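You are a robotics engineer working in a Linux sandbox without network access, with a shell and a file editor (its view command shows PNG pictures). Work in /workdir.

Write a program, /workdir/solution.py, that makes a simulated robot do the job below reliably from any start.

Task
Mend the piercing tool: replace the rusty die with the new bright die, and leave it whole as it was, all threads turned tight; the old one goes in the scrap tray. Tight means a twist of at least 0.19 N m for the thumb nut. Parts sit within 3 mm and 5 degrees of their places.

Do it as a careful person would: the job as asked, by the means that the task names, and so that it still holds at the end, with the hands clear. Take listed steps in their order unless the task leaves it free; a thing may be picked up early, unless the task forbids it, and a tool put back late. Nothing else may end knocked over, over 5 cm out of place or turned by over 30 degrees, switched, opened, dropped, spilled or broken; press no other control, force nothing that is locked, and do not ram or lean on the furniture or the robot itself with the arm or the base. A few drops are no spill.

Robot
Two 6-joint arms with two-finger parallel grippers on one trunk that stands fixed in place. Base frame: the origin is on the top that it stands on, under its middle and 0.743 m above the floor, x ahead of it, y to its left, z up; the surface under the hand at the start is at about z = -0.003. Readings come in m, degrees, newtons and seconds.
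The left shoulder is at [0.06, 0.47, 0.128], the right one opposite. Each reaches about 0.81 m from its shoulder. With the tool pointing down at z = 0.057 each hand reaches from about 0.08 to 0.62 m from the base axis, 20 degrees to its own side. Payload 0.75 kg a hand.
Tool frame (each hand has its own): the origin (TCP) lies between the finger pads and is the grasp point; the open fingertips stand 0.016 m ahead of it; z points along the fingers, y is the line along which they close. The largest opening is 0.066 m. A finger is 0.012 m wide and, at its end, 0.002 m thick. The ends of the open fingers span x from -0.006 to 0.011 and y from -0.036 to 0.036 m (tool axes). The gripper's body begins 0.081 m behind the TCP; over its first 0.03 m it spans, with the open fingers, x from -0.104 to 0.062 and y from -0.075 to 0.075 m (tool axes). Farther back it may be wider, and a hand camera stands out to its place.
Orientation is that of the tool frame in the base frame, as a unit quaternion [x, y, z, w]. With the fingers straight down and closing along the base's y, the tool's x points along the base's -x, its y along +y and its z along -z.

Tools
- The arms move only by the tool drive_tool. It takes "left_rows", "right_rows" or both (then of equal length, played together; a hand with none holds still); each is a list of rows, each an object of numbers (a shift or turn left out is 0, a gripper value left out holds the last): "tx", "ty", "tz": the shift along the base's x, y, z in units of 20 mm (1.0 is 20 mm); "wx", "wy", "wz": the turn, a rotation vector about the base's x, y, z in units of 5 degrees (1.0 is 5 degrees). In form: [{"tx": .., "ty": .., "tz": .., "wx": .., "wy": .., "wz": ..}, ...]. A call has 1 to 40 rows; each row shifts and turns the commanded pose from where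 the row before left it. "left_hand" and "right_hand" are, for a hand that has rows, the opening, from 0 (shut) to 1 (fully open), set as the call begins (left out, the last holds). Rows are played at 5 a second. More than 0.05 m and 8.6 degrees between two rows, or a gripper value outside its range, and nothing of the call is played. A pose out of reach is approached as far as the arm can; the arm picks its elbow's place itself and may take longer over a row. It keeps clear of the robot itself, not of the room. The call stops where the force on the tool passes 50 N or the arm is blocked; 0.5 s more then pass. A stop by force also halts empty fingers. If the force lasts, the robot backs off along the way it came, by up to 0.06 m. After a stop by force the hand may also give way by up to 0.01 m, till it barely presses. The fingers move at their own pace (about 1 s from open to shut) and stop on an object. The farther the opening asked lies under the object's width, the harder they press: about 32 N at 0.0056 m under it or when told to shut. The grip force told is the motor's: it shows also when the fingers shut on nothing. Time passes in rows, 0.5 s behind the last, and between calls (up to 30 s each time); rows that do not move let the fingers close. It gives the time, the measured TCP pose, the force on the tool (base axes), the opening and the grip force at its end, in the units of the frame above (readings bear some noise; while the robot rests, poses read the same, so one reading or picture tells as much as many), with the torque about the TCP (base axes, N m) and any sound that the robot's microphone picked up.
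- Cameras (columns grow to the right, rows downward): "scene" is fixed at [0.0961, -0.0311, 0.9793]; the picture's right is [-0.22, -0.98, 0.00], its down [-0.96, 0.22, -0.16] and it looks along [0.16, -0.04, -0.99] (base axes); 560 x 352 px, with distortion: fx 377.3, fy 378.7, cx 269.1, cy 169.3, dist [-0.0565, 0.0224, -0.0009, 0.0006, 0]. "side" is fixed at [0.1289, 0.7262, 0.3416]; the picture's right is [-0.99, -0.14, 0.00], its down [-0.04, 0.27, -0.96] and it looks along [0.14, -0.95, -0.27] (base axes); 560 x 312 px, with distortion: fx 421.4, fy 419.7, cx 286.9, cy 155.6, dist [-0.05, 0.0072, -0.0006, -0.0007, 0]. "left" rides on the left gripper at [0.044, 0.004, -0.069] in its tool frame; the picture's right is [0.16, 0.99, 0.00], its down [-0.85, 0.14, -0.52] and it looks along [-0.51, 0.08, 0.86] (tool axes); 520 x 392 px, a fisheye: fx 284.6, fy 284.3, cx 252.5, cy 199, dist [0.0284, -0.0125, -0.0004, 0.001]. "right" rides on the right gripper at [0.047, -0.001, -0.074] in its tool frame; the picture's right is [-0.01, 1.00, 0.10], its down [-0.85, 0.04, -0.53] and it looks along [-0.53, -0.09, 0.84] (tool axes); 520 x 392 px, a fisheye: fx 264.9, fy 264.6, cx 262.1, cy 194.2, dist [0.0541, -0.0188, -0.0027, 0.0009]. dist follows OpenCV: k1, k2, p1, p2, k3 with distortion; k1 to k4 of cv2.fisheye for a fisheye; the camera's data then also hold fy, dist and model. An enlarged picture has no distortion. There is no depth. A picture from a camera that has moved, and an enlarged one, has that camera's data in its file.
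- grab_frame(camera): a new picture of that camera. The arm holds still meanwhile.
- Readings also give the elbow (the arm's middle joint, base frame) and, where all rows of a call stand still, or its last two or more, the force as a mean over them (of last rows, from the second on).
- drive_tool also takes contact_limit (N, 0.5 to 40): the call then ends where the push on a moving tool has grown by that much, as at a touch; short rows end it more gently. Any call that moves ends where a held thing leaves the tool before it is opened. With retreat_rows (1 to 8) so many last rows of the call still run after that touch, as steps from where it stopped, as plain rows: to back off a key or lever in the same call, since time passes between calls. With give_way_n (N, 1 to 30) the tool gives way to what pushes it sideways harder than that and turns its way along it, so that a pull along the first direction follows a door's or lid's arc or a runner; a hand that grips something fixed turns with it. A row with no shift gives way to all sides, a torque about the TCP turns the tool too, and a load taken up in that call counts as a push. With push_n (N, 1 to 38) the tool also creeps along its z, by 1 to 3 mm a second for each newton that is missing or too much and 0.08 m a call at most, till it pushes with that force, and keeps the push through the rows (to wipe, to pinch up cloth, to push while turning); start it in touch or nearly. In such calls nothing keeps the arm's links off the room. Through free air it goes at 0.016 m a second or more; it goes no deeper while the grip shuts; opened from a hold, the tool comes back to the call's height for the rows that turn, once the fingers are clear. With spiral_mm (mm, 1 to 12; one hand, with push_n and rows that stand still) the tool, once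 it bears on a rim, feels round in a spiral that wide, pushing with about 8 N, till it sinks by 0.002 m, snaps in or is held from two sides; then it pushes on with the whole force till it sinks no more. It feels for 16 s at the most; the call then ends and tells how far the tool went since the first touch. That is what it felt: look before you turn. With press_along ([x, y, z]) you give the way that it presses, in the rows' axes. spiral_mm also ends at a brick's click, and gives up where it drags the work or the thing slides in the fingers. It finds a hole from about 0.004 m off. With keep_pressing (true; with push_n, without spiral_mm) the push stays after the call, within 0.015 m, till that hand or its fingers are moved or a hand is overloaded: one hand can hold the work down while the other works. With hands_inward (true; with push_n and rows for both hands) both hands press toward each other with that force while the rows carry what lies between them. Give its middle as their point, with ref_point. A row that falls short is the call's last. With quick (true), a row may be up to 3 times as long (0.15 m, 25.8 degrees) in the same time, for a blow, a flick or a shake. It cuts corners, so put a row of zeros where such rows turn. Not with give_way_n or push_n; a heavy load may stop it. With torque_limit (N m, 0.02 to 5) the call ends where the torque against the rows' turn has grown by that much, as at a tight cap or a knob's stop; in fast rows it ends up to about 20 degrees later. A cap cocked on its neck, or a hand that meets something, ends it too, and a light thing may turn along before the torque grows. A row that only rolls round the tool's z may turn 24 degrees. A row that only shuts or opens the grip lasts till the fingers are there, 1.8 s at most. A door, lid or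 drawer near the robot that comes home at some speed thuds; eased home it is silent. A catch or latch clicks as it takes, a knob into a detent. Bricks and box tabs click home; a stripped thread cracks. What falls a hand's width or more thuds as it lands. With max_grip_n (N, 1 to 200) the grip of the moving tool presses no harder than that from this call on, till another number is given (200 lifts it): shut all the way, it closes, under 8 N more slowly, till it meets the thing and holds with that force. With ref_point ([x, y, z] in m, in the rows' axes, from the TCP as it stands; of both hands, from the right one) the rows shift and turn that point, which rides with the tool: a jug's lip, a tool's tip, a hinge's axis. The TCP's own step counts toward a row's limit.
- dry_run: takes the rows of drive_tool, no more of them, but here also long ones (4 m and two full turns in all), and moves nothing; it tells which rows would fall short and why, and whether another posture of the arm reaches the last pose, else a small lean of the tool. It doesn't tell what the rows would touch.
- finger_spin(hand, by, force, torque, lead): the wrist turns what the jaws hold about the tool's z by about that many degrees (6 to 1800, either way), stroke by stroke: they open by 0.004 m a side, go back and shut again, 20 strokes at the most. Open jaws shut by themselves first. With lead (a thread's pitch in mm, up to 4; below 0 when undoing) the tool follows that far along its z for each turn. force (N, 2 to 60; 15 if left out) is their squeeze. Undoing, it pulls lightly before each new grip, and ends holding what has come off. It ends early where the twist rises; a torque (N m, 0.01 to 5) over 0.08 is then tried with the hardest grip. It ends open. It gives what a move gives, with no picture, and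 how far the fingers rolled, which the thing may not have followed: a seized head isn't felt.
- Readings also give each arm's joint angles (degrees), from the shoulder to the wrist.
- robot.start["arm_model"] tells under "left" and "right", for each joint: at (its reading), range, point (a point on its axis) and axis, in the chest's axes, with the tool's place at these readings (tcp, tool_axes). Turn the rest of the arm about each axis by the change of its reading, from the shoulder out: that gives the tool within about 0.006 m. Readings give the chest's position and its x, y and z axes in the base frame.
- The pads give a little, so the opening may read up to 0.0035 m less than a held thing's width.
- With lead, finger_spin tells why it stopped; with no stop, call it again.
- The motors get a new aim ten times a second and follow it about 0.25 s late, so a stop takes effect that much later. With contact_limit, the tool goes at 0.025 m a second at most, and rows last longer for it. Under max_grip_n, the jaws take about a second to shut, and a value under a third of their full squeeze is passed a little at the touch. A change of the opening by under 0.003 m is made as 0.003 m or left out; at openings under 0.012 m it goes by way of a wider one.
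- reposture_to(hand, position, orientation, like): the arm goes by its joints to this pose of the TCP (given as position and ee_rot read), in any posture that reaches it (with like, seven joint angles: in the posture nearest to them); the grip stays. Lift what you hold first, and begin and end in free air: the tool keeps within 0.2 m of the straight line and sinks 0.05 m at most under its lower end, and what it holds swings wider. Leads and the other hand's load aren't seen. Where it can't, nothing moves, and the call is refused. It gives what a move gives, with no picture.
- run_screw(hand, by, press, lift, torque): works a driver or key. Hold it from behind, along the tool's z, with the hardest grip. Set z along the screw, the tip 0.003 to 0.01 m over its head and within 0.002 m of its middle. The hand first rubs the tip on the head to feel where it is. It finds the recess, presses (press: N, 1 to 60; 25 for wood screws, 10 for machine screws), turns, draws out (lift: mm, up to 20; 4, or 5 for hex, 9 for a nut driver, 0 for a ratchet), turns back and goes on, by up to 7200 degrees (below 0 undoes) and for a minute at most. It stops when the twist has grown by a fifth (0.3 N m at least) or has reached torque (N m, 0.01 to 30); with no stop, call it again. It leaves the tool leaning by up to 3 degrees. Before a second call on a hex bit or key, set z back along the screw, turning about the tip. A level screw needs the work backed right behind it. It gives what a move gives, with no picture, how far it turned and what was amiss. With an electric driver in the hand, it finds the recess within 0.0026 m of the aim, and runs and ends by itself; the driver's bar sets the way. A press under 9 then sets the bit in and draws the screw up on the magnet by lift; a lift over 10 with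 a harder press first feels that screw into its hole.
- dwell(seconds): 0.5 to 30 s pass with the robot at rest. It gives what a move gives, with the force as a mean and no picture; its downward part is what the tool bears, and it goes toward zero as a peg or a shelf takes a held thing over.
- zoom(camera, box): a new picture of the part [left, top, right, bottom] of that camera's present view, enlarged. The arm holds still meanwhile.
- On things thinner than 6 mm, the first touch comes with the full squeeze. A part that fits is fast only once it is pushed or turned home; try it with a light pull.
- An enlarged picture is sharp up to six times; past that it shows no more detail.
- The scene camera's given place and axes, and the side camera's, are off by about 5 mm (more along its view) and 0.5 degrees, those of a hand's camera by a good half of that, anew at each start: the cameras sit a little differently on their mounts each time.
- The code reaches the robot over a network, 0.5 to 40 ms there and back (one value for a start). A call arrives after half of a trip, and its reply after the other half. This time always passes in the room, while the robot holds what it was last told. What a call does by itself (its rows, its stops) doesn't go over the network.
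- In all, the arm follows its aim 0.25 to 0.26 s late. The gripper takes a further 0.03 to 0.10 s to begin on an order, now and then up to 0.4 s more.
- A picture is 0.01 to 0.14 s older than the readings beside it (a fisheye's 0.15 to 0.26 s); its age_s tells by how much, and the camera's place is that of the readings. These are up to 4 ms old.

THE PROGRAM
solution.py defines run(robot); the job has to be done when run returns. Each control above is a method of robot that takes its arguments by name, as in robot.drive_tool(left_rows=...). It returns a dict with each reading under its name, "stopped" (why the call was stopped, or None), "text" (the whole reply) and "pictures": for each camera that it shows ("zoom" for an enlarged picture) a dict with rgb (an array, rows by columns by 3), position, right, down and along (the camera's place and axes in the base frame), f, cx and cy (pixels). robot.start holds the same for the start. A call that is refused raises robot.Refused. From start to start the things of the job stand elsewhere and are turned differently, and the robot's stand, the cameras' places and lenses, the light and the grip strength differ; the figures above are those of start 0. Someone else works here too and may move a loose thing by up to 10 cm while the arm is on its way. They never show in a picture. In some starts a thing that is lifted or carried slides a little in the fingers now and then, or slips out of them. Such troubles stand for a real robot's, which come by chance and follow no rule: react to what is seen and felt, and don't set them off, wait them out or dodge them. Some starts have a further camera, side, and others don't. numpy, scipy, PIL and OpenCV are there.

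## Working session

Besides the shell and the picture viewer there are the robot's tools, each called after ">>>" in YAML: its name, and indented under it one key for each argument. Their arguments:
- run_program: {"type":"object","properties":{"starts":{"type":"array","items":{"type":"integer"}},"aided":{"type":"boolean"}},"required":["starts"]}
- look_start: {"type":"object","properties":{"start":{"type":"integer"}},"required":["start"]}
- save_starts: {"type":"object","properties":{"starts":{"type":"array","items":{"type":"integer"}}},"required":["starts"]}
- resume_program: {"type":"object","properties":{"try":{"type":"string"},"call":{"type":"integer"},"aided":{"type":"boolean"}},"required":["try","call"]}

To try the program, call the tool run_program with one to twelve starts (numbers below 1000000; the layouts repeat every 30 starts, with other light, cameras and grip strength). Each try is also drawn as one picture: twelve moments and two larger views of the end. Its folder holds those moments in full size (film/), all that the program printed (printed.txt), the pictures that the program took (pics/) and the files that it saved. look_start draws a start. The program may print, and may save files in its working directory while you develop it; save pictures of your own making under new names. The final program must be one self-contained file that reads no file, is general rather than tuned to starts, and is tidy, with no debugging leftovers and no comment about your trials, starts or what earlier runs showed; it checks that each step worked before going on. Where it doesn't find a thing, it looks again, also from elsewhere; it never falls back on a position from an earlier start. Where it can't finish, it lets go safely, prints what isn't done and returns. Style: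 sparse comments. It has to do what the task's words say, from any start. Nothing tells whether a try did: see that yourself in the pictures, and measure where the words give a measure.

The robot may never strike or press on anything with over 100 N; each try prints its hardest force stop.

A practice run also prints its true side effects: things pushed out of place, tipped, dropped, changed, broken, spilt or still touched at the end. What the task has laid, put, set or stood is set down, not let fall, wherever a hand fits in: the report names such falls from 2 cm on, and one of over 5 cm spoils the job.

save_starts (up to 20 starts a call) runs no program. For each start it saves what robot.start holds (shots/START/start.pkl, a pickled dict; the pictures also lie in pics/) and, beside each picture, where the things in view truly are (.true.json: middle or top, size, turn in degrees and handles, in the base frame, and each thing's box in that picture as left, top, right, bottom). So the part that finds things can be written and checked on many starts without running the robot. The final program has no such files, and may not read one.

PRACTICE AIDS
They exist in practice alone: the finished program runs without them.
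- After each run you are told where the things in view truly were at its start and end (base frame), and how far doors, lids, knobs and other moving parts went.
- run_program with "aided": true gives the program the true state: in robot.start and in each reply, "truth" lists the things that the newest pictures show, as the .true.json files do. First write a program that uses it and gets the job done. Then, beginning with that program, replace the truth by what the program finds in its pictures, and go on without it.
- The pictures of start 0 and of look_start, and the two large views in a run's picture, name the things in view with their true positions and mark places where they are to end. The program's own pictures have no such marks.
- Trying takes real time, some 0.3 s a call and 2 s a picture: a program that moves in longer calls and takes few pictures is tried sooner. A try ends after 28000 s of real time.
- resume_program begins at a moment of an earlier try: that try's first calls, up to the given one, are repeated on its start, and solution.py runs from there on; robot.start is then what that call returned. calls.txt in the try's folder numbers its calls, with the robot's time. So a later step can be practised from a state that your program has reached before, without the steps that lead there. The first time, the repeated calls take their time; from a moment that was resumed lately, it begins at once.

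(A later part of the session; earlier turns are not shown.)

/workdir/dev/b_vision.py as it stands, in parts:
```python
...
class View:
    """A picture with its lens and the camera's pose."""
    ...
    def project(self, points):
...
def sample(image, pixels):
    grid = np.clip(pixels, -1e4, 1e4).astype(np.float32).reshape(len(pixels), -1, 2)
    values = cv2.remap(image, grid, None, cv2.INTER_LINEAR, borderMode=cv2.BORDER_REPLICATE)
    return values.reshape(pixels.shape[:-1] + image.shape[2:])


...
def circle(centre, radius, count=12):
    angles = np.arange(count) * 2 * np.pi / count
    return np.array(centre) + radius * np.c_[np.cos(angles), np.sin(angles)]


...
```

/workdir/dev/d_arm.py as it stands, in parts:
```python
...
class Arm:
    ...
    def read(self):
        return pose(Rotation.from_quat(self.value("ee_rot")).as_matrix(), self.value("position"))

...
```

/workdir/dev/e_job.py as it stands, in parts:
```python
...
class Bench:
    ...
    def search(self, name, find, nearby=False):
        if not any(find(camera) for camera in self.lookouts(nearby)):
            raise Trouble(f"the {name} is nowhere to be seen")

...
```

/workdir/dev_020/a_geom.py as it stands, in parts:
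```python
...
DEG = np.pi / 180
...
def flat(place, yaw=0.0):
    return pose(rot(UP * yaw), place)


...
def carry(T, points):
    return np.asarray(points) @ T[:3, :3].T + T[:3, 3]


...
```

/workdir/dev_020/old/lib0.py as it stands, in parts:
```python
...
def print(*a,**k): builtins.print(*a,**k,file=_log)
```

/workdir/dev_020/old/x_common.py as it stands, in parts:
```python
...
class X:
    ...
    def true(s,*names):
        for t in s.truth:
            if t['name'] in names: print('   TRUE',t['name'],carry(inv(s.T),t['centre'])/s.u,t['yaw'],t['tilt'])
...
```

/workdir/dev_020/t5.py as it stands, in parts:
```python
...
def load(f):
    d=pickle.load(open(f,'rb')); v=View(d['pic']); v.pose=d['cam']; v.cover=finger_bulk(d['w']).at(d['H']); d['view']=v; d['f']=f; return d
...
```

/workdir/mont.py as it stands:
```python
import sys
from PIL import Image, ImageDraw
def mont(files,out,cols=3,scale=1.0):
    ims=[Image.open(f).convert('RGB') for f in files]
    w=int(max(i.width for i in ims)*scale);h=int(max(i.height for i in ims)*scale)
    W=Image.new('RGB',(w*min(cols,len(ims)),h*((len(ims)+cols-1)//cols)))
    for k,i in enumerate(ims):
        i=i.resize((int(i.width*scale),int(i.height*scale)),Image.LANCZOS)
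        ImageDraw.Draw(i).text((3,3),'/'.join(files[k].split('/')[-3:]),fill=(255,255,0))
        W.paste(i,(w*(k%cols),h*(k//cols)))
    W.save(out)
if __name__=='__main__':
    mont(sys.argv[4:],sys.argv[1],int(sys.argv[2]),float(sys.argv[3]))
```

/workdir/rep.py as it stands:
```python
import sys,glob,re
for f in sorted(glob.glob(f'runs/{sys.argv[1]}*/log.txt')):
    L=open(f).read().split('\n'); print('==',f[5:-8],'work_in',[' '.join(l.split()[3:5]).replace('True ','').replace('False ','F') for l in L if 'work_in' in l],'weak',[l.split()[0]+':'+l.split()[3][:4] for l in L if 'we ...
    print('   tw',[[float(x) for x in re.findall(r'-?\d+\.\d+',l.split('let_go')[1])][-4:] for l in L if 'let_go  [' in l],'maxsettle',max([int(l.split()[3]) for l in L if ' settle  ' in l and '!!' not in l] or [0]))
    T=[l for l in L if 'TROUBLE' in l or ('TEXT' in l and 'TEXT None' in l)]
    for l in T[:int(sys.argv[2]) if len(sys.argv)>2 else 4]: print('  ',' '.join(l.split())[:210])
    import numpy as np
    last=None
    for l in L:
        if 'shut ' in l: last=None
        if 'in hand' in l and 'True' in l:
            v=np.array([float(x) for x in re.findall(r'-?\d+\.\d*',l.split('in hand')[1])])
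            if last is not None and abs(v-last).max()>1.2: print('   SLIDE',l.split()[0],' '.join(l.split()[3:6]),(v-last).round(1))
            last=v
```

```bash
cd /workdir && cp -r dev dev_023 && python3 rep.py 023 7 | cut -c1-200; grep -h "sight.*True" runs/023*/log.txt | python3 -c "
import sys,re,numpy as np,collections
d=collections.defaultdict(list)
for l in sys.stdin:
    m=re.search(r'(nut|plate|rusty|bright)( die)? True ([\d.]+)/\d+ h([\d.]+)',l); d[m[1]].append((float(m[3]),float(m[4])))
for k,v in d.items(): v=np.array(v); print(k,len(v),np.percentile(v,[0,1,5,50],axis=0).T.round(2).tolist())"
```

```text
== 023_start120 work_in ['6', '13'] weak ['7:0.83'] F []
   tw [[0.36, 0.41, 0.43, 0.45], [0.37, 0.32, 0.43, 0.49]] maxsettle 10
== 023_start123 work_in ['6', '14'] weak ['7:0.82'] F []
   tw [[0.35, 0.39, 0.42, 0.45], [0.37, 0.38, 0.41, 0.45]] maxsettle 6
   337 338 !! TROUBLE in insert bright die : the bright die needs another grip | hand [ 58. -27.3 71.5] yaw -89.6 tilt 179.0 w 0.0584
== 023_start124 work_in ['6', 'F22', '28'] weak ['7:1.00', '668:0.64'] F [28.9]
   tw [[0.31, 0.29, 0.16, 0.46], [0.12, 0.35, 0.39, 0.46]] maxsettle 14
   343 352 !! TROUBLE in insert stripper plate : a move ended early (stopped in row 4 (right hand): the held thing left the tool; the commanded pose is now the measured one) | hand [-66.4 -21.1 92.1] 
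   369 373 !! TROUBLE in insert stripper plate : a move ended early (stopped in row 4 (right hand): the held thing left the tool; the commanded pose is now the measured one) | hand [-66.2 -22.6 93.2] 
   659 650 !! TROUBLE in start_thread right thumb nut : a move ended early (stopped in row 1 (right hand): the held thing left the tool; the commanded pose is now the measured one) | hand [32.2 48.5 9
== 023_start129 work_in ['6', '12'] weak ['7:0.79'] F []
   tw [[0.38, 0.38, 0.43, 0.5], [0.28, 0.29, 0.34, 0.43]] maxsettle 10
   607 620 !! TROUBLE in start_thread right thumb nut : the right thumb nut needs another grip | hand [-0.5 52.4 63.3] yaw -179.9 tilt 172.3 w 0.036
   SLIDE 589 right thumb nut [ 4.2 -0.1  0.1 -7.9  0.5]
== 023_start130 work_in ['7', '13'] weak ['7:0.88'] F []
   tw [[0.34, 0.42, 0.41, 0.45], [0.29, 0.32, 0.41, 0.45]] maxsettle 11
== 023_start133 work_in ['5', '27'] weak ['7:0.92', '319:0.84'] F []
   tw [[0.16, 0.36, 0.39, 0.5], [0.38, 0.37, 0.37, 0.46]] maxsettle 9
   310 334 !! TROUBLE in insert bright die : a move ended early (stopped in row 7 (right hand): the held thing left the tool; the commanded pose is now the measured one) | hand [143.3 12.2 105.7] yaw 
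   SLIDE 343 bright die True [ 0.7 -0.   4.  -3.   0.1]
   SLIDE 445 left thumb nut [ 0.3  0.   1.5 -1.8 -0.2]
== 023_start135 work_in ['7', '14'] weak ['7:0.73', '13:0.71', '180:0.42', '180:0.79', '233:0.39', '233:0.53', '234:0.12', '234:0.71', '242:0.65', '242:0.68', '245:0.25', '245:0.45'] F []
   tw [[0.21, 0.22, 0.16, 0.49], [0.39, 0.42, 0.43, 0.45]] maxsettle 12
   171 208 !! TROUBLE in put_aside right thumb nut : a move ended early (stopped in row 1 (right hand): the held thing left the tool; the commanded pose is now the measured one) | hand [40.7 -1.1 98.5
   245 313 !! TROUBLE in take right thumb nut : the right thumb nut is not where it was | hand [ 47.1 -100.7 43.9] yaw 170.4 tilt 139.9 w 0.0392
   345 430 !! TROUBLE in lift : a move ended early (stopped in row 4 (right hand): the held thing left the tool; the commanded pose is now the measured one) | hand [ 1.4 -1.7 73.7] yaw -179.3 tilt 179
   SLIDE 468 bright die True [ 1.1 -0.1  3.7 -4.   0.5]
   SLIDE 574 left thumb nut [ 0.5 -0.   2.2 -3.   0.2]
== 023_start137 work_in ['6', '12'] weak ['7:0.84', '297:0.88', '365:0.79'] F []
   tw [[0.33, 0.36, 0.44, 0.51], [0.36, 0.42, 0.43, 0.5]] maxsettle 9
   288 310 !! TROUBLE in settle : a move ended early (stopped in row 4 (right hand): the held thing left the tool; the commanded pose is now the measured one) | hand [ 1. -0.3 61.4] yaw 179.7 tilt 179
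== 023_start138 work_in ['6', 'F22', '12'] weak ['7:0.80', '142:0.76', '246:0.00', '246:0.01', '255:0.78', '580:0.75'] F []
   tw [[0.26, 0.31, 0.4, 0.51], [0.32, 0.34, 0.38, 0.48]] maxsettle 15
   246 263 !! TROUBLE in take bright die : the bright die is not where it was | hand [162.3 113.7 44.3] yaw 105.6 tilt 166.2 w 0.0462
== 023_start139 work_in ['5', '12'] weak ['7:0.87'] F []
   tw [[0.35, 0.43, 0.43, 0.48], [0.3, 0.33, 0.19, 0.48]] maxsettle 9
== 023_start140 work_in ['5', '28'] weak ['7:0.82'] F [28.6]
   tw [[0.06, 0.15, 0.38, 0.46], [0.31, 0.34, 0.42, 0.47]] maxsettle 10
== 023_start141 work_in ['5', '18'] weak ['7:0.89', '204:0.73'] F []
   tw [[0.33, 0.37, 0.41, 0.43], [0.31, 0.34, 0.39, 0.46]] maxsettle 10
nut 504 [[0.68, 0.83, 0.87, 0.9], [0.75, 0.8, 0.88, 1.0]]
plate 132 [[0.89, 0.92, 0.96, 0.99], [0.69, 0.76, 0.81, 1.0]]
rusty 36 [[0.8, 0.8, 0.82, 0.87], [1.0, 1.0, 1.0, 1.0]]
bright 76 [[0.79, 0.8, 0.82, 0.93], [1.0, 1.0, 1.0, 1.0]]
```

```bash
cd /workdir && f() { awk -v a=$2 -v b=$3 '$1>=a && $1<=b' runs/023_start$1/log.txt | grep -E "find|sight|choose|lower|work_in|lift " | sed -E 's/ g[0-9]+ [0-9.]+s//; s/ sat [0-9.]+//; s/thumb |stripper //; s/ +/ /g' | cut -c1-130; echo; }; f 135 171 305; f 135 345 360; f 133 310 325; f 137 288 305; f 124 343 385 | grep find; f 123 300 340 | grep -E "choose|sight"
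```

```text
 180 218 find right nut True 0.79/300 h1.00 [ 6.6 -119.7 13.9] yaw 84.6 tilt 178.9
 181 218 choose right nut [ 13. -125.1 13.5] yaw -40.8 tilt 143.0 open 39
 184 231 sight right nut True 0.89/377 h1.00 [ -3.3 -127.4 18.1] yaw 74.8 tilt 178.0
 185 231 choose right nut [ 4.5 -129.5 17.6] yaw -15.5 tilt 143.0 open 39
 189 242 sight right nut True 0.90/425 h1.00 [ 2.6 -128.7 12.5] yaw 74.6 tilt 177.7
 190 242 choose right nut [ 10.4 -130.9 12.2] yaw -15.9 tilt 142.9 open 39
 194 245 sight right nut True 0.93/377 h1.00 [ 2.3 -127.9 13.4] yaw 63.3 tilt 178.1
 201 252 sight right nut True 0.87/398 h1.00 [ 1.9 -134.2 13.3] yaw 64.3 tilt 178.8
 211 263 lift 8.3 of 10.0 [ 0.1 -0.5 -2.6]
 213 263 choose right nut [ 64.8 -99.9 23.6] yaw -10.0 tilt 135.0 open 36
 224 278 lower 8 [ 1.4 -1.56 0.57 -0.69 0.23 0.2 ] [ 0. -0.4 9.4]
 234 289 find right nut True 0.71/400 h1.00 [ 91.1 -96.9 13.3] yaw 169.5 tilt 89.6
 235 289 choose right nut [ 73.5 -95.4 20.1] yaw 169.4 tilt 140.5 open 39
 238 308 sight right nut True 0.81/312 h1.00 [ 82.4 -98.8 17.2] yaw 170.8 tilt 91.1
 239 308 choose right nut [ 64.8 -97.8 23.7] yaw 171.1 tilt 140.5 open 39
 242 310 sight right nut True 0.68/375 h1.00 [ 82.3 -100.3 16.7] yaw 169.4 tilt 91.6
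 245 313 sight right nut False 0.45/427 h1.00 [ 82.3 -100.3 16.7] yaw 169.4 tilt 91.6
 254 322 find right nut True 0.78/434 h1.00 [ 68.6 -92.8 13.5] yaw -144.2 tilt 92.1
 255 322 choose right nut [ 86. -95.9 20. ] yaw -10.2 tilt 143.0 open 39
 258 338 sight right nut True 0.90/427 h1.00 [ 72.9 -106.8 6.3] yaw 162.3 tilt 89.8
 259 338 choose right nut [ 90.3 -109.7 13.3] yaw -9.4 tilt 143.0 open 39
 262 340 sight right nut True 0.76/431 h1.00 [ 72.3 -106.5 5.9] yaw 176.5 tilt 91.4
 265 343 sight right nut True 0.77/446 h0.88 [ 70. -112.2 7.3] yaw 171.7 tilt 90.0
 270 349 lift 10.8 of 10.0 [-0.7 -0.8 -3.8]
 272 349 choose right nut [ 73.8 -100.2 19.4] yaw 170.0 tilt 135.0 open 36
 287 370 lower 11 [ 0.99 1.61 -4.4 0.43 -0.16 -0.28] [-0.8 -0.5 6.3]
 296 380 find right nut True 0.89/457 h1.00 [ 72.4 -75. 1.2] yaw 95.9 tilt 1.1
 297 380 choose right nut [ 72.3 -75.3 21. ] yaw 135.0 tilt 178.9 open 39
 300 392 sight right nut True 0.88/451 h1.00 [ 70.3 -79. -0.1] yaw 97.1 tilt 0.7
 304 395 sight right nut True 0.89/446 h1.00 [ 68.9 -80.7 -0.4] yaw 97.9 tilt 0.5

 345 430 !! TROUBLE in lift : a move ended early (stopped in row 4 (right hand): the held thing left the tool; the commanded pose 
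 354 437 find plate True 1.00/248 h1.00 [ 2. 0.5 36. ] yaw 179.1 tilt 1.0
 355 437 choose plate [ 1.8 0.7 53.3] yaw -0.9 tilt 179.0 open 43
 359 442 sight plate True 1.00/201 h1.00 [ 0.3 0.2 35.5] yaw -179.9 tilt 0.1

 319 340 find bright die True 0.88/170 h1.00 [142.5 25.8 1.5] yaw -100.0 tilt 3.0
 320 340 choose bright die [142.1 27. 25.9] yaw 80.0 tilt 177.0 open 47
 323 348 sight bright die True 0.87/182 h1.00 [142.8 27.3 -0. ] yaw -100.0 tilt 0.6

 297 317 find bright die True 0.94/182 h1.00 [-0.8 -1.9 18.5] yaw 0.5 tilt 0.9
 298 317 choose bright die [-1.1 -1.7 42.9] yaw -179.5 tilt 179.1 open 47
 302 324 sight bright die True 0.94/175 h1.00 [ 0. -0.8 17.6] yaw 0.3 tilt 1.0
 305 326 sight bright die True 0.96/179 h1.00 [-0.3 0.2 17.6] yaw -0.1 tilt 0.2

 352 359 find plate True 0.98/258 h1.00 [-65.5 -21.9 22.7] yaw -93.9 tilt 0.4
 378 380 find plate True 1.00/262 h1.00 [-68.2 -18.5 22.5] yaw 98.3 tilt 0.1
 308 313 choose bright die [295.2 -20.5 22.5] yaw 131.3 tilt 178.5 open 62
 311 316 sight bright die True 0.95/196 h1.00 [296.1 -21.2 -0.8] yaw -138.9 tilt 1.1
 314 318 sight bright die True 0.92/196 h1.00 [297.5 -21.1 0.4] yaw -139.3 tilt 1.1
 321 324 sight bright die True 0.92/165 h1.00 [297.1 -22.1 10. ] yaw -139.7 tilt 1.1 in hand [ 0.07 0.03 25.18] [-0.13 0.22]
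 322 324 sight bright die True 0.95/165 h1.00 [297.1 -22.1 10. ] yaw -139.7 tilt 1.1 in hand [ 0.08 0.03 25.17] [-0.13 0.2 ]
 323 324 choose bright die [ 60.9 -28. 45.9] yaw -89.5 tilt 179.8 open 59
 328 331 sight bright die True 0.99/165 h1.00 [ 60.1 -27.8 79.6] yaw 0.1 tilt 0.3 in hand [ 0.05 0.06 25.18] [-0.08 0.14]
 337 338 sight bright die True 0.93/196 h1.00 [ 60.1 -28. 23.5] yaw 0.2 tilt 0.1
```

```bash
cd /workdir && python3 mont.py m1.png 5 0.45 runs/023_start135/w0{233,234,242,245}.jpg runs/022_start109/w0179.jpg runs/022_start110/w0226.jpg runs/023_start124/w0668.jpg runs/023_start138/w0{142,580}.jpg runs/023_start141/w0204.jpg; python3 - <<'E'
import json,glob,numpy as np
np.set_printoptions(precision=2,suppress=True,linewidth=200)
names={}
for s in range(30):
    T=json.load(open(glob.glob(f'shots/{s}/pics/*scene.true.json')[0]))
    T=T if isinstance(T,list) else T.get('things',T)
    for t in T:
        if s==0 and 'leaf' in t['name']: print(t)
        names.setdefault(t['name'],[]).append(t.get('middle',t.get('top')))
for k,v in names.items(): v=np.array(v); print(k,len(v),v.min(0),v.max(0))
Q=np.vstack([np.loadtxt(f)[:,20:26] for f in glob.glob('runs/02[03]*/moves.txt') if '135' not in f]); print(Q.min(0),Q.max(0),np.percentile(Q,[1,99],axis=0))
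E
```

```text
{'name': 'tool leaflet', 'centre': [0.607, -0.159, 0.138], 'size': [0.446, 0.204, 0.282], 'yaw': -101.0, 'tilt': 0, 'foot_top_z': [-0.003, 0.278], 'box': [175, -18, 372, 75]}Traceback (most recent call last):
  File "<stdin>", line 10, in <module>
    return umr_minimum(a, axis, None, out, keepdims, initial, where)
TypeError: '<=' not supported between instances of 'NoneType' and 'NoneType'
```

View /workdir/m1.png

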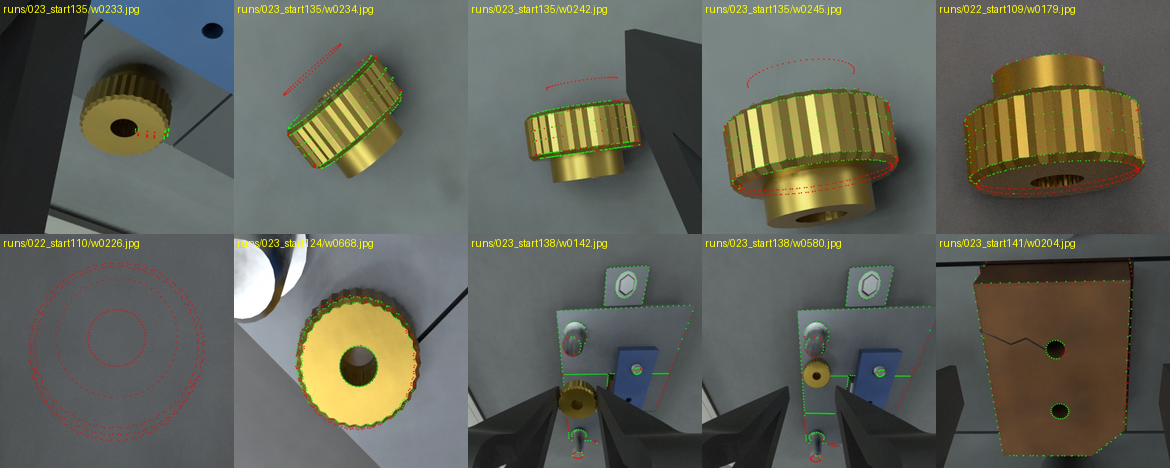

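```bash
cd /workdir && python3 - <<'E'
import json,glob,numpy as np,cv2
np.set_printoptions(precision=2,suppress=True,linewidth=200)
for f in ('a_geom','b_vision'): exec(open(f'dev/{f}.py').read())
import pickle
names={};C=[];ims=[]
for s in range(30):
    T=json.load(open(glob.glob(f'shots/{s}/pics/*scene.true.json')[0]))
    T=T if isinstance(T,list) else T.get('things',T)
    for t in T:
        if 'centre' in t: names.setdefault(t['name'],[]).append(t['centre'])
        if 'leaf' in t['name']:
            P=flat(t['centre'],t['yaw']*DEG); C.append(carry(P,(t['size'][0]/2,-t['size'][1]/2,0))[:2])
    v=View(pickle.load(open(f'shots/{s}/start.pkl','rb'))['pictures']['scene'])
    X,Y=np.meshgrid(np.arange(.65,-.1,-.005),np.arange(.2,-.75,-.005),indexing='ij'); im=sample(v.rgb,v.project(np.dstack([X,Y,0*X])))
    cv2.circle(im,(int((.2+.53)/.005),int((.65-.33)/.005)),3,(255,0,255),-1); ims.append(im)
for k,v in names.items(): v=np.array(v); print(k,len(v),v.min(0),v.max(0))
C=np.array(C); print(C[np.argsort(C[:,1])].T)
Q=np.vstack([np.loadtxt(f)[:,20:26] for f in glob.glob('runs/02[03]*/moves.txt') if '135' not in f]); print(Q.min(0),Q.max(0),np.percentile(Q,[1,99],axis=0))
cv2.imwrite('m1.png',np.vstack([np.hstack(ims[i:i+6]) for i in range(0,30,6)])[...,::-1])
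E
```

```text
bright die 30 [ 0.01 -0.46  0.  ] [ 0.45 -0.03  0.01]
stripper plate 30 [ 0.15 -0.21  0.03] [ 0.34 -0.03  0.04]
thumb nut 60 [ 0.15 -0.25  0.05] [0.34 0.01 0.06]
rusty die 30 [ 0.15 -0.21  0.02] [ 0.34 -0.03  0.03]
scrap tray 19 [ 0.11 -0.09  0.01] [0.38 0.2  0.01]
tool leaflet 28 [ 0.35 -0.28  0.12] [ 0.65 -0.07  0.14]
die bench bin 13 [0.54 0.31 0.02] [0.68 0.47 0.03]
[[ 0.41  0.56  0.57  0.39  0.44  0.41  0.4   0.54  0.53  0.51  0.37  0.56  0.48  0.43  0.52  0.4   0.46  0.46  0.35  0.37  0.36  0.52  0.47  0.35  0.5   0.27  0.52  0.42]
 [-0.5  -0.46 -0.45 -0.45 -0.43 -0.43 -0.43 -0.42 -0.41 -0.41 -0.38 -0.37 -0.37 -0.37 -0.36 -0.36 -0.36 -0.36 -0.35 -0.34 -0.34 -0.33 -0.32 -0.3  -0.29 -0.29 -0.29 -0.28]]
[  -5.39  -35.71   24.58  -14.18   36.62 -160.72] [101.55  52.65 155.95  11.11 104.3  170.16] [[  -0.47  -29.49   44.76   -5.53   47.05 -160.35]
 [  84.43   49.37  142.09    4.69  101.17  160.48]]
```

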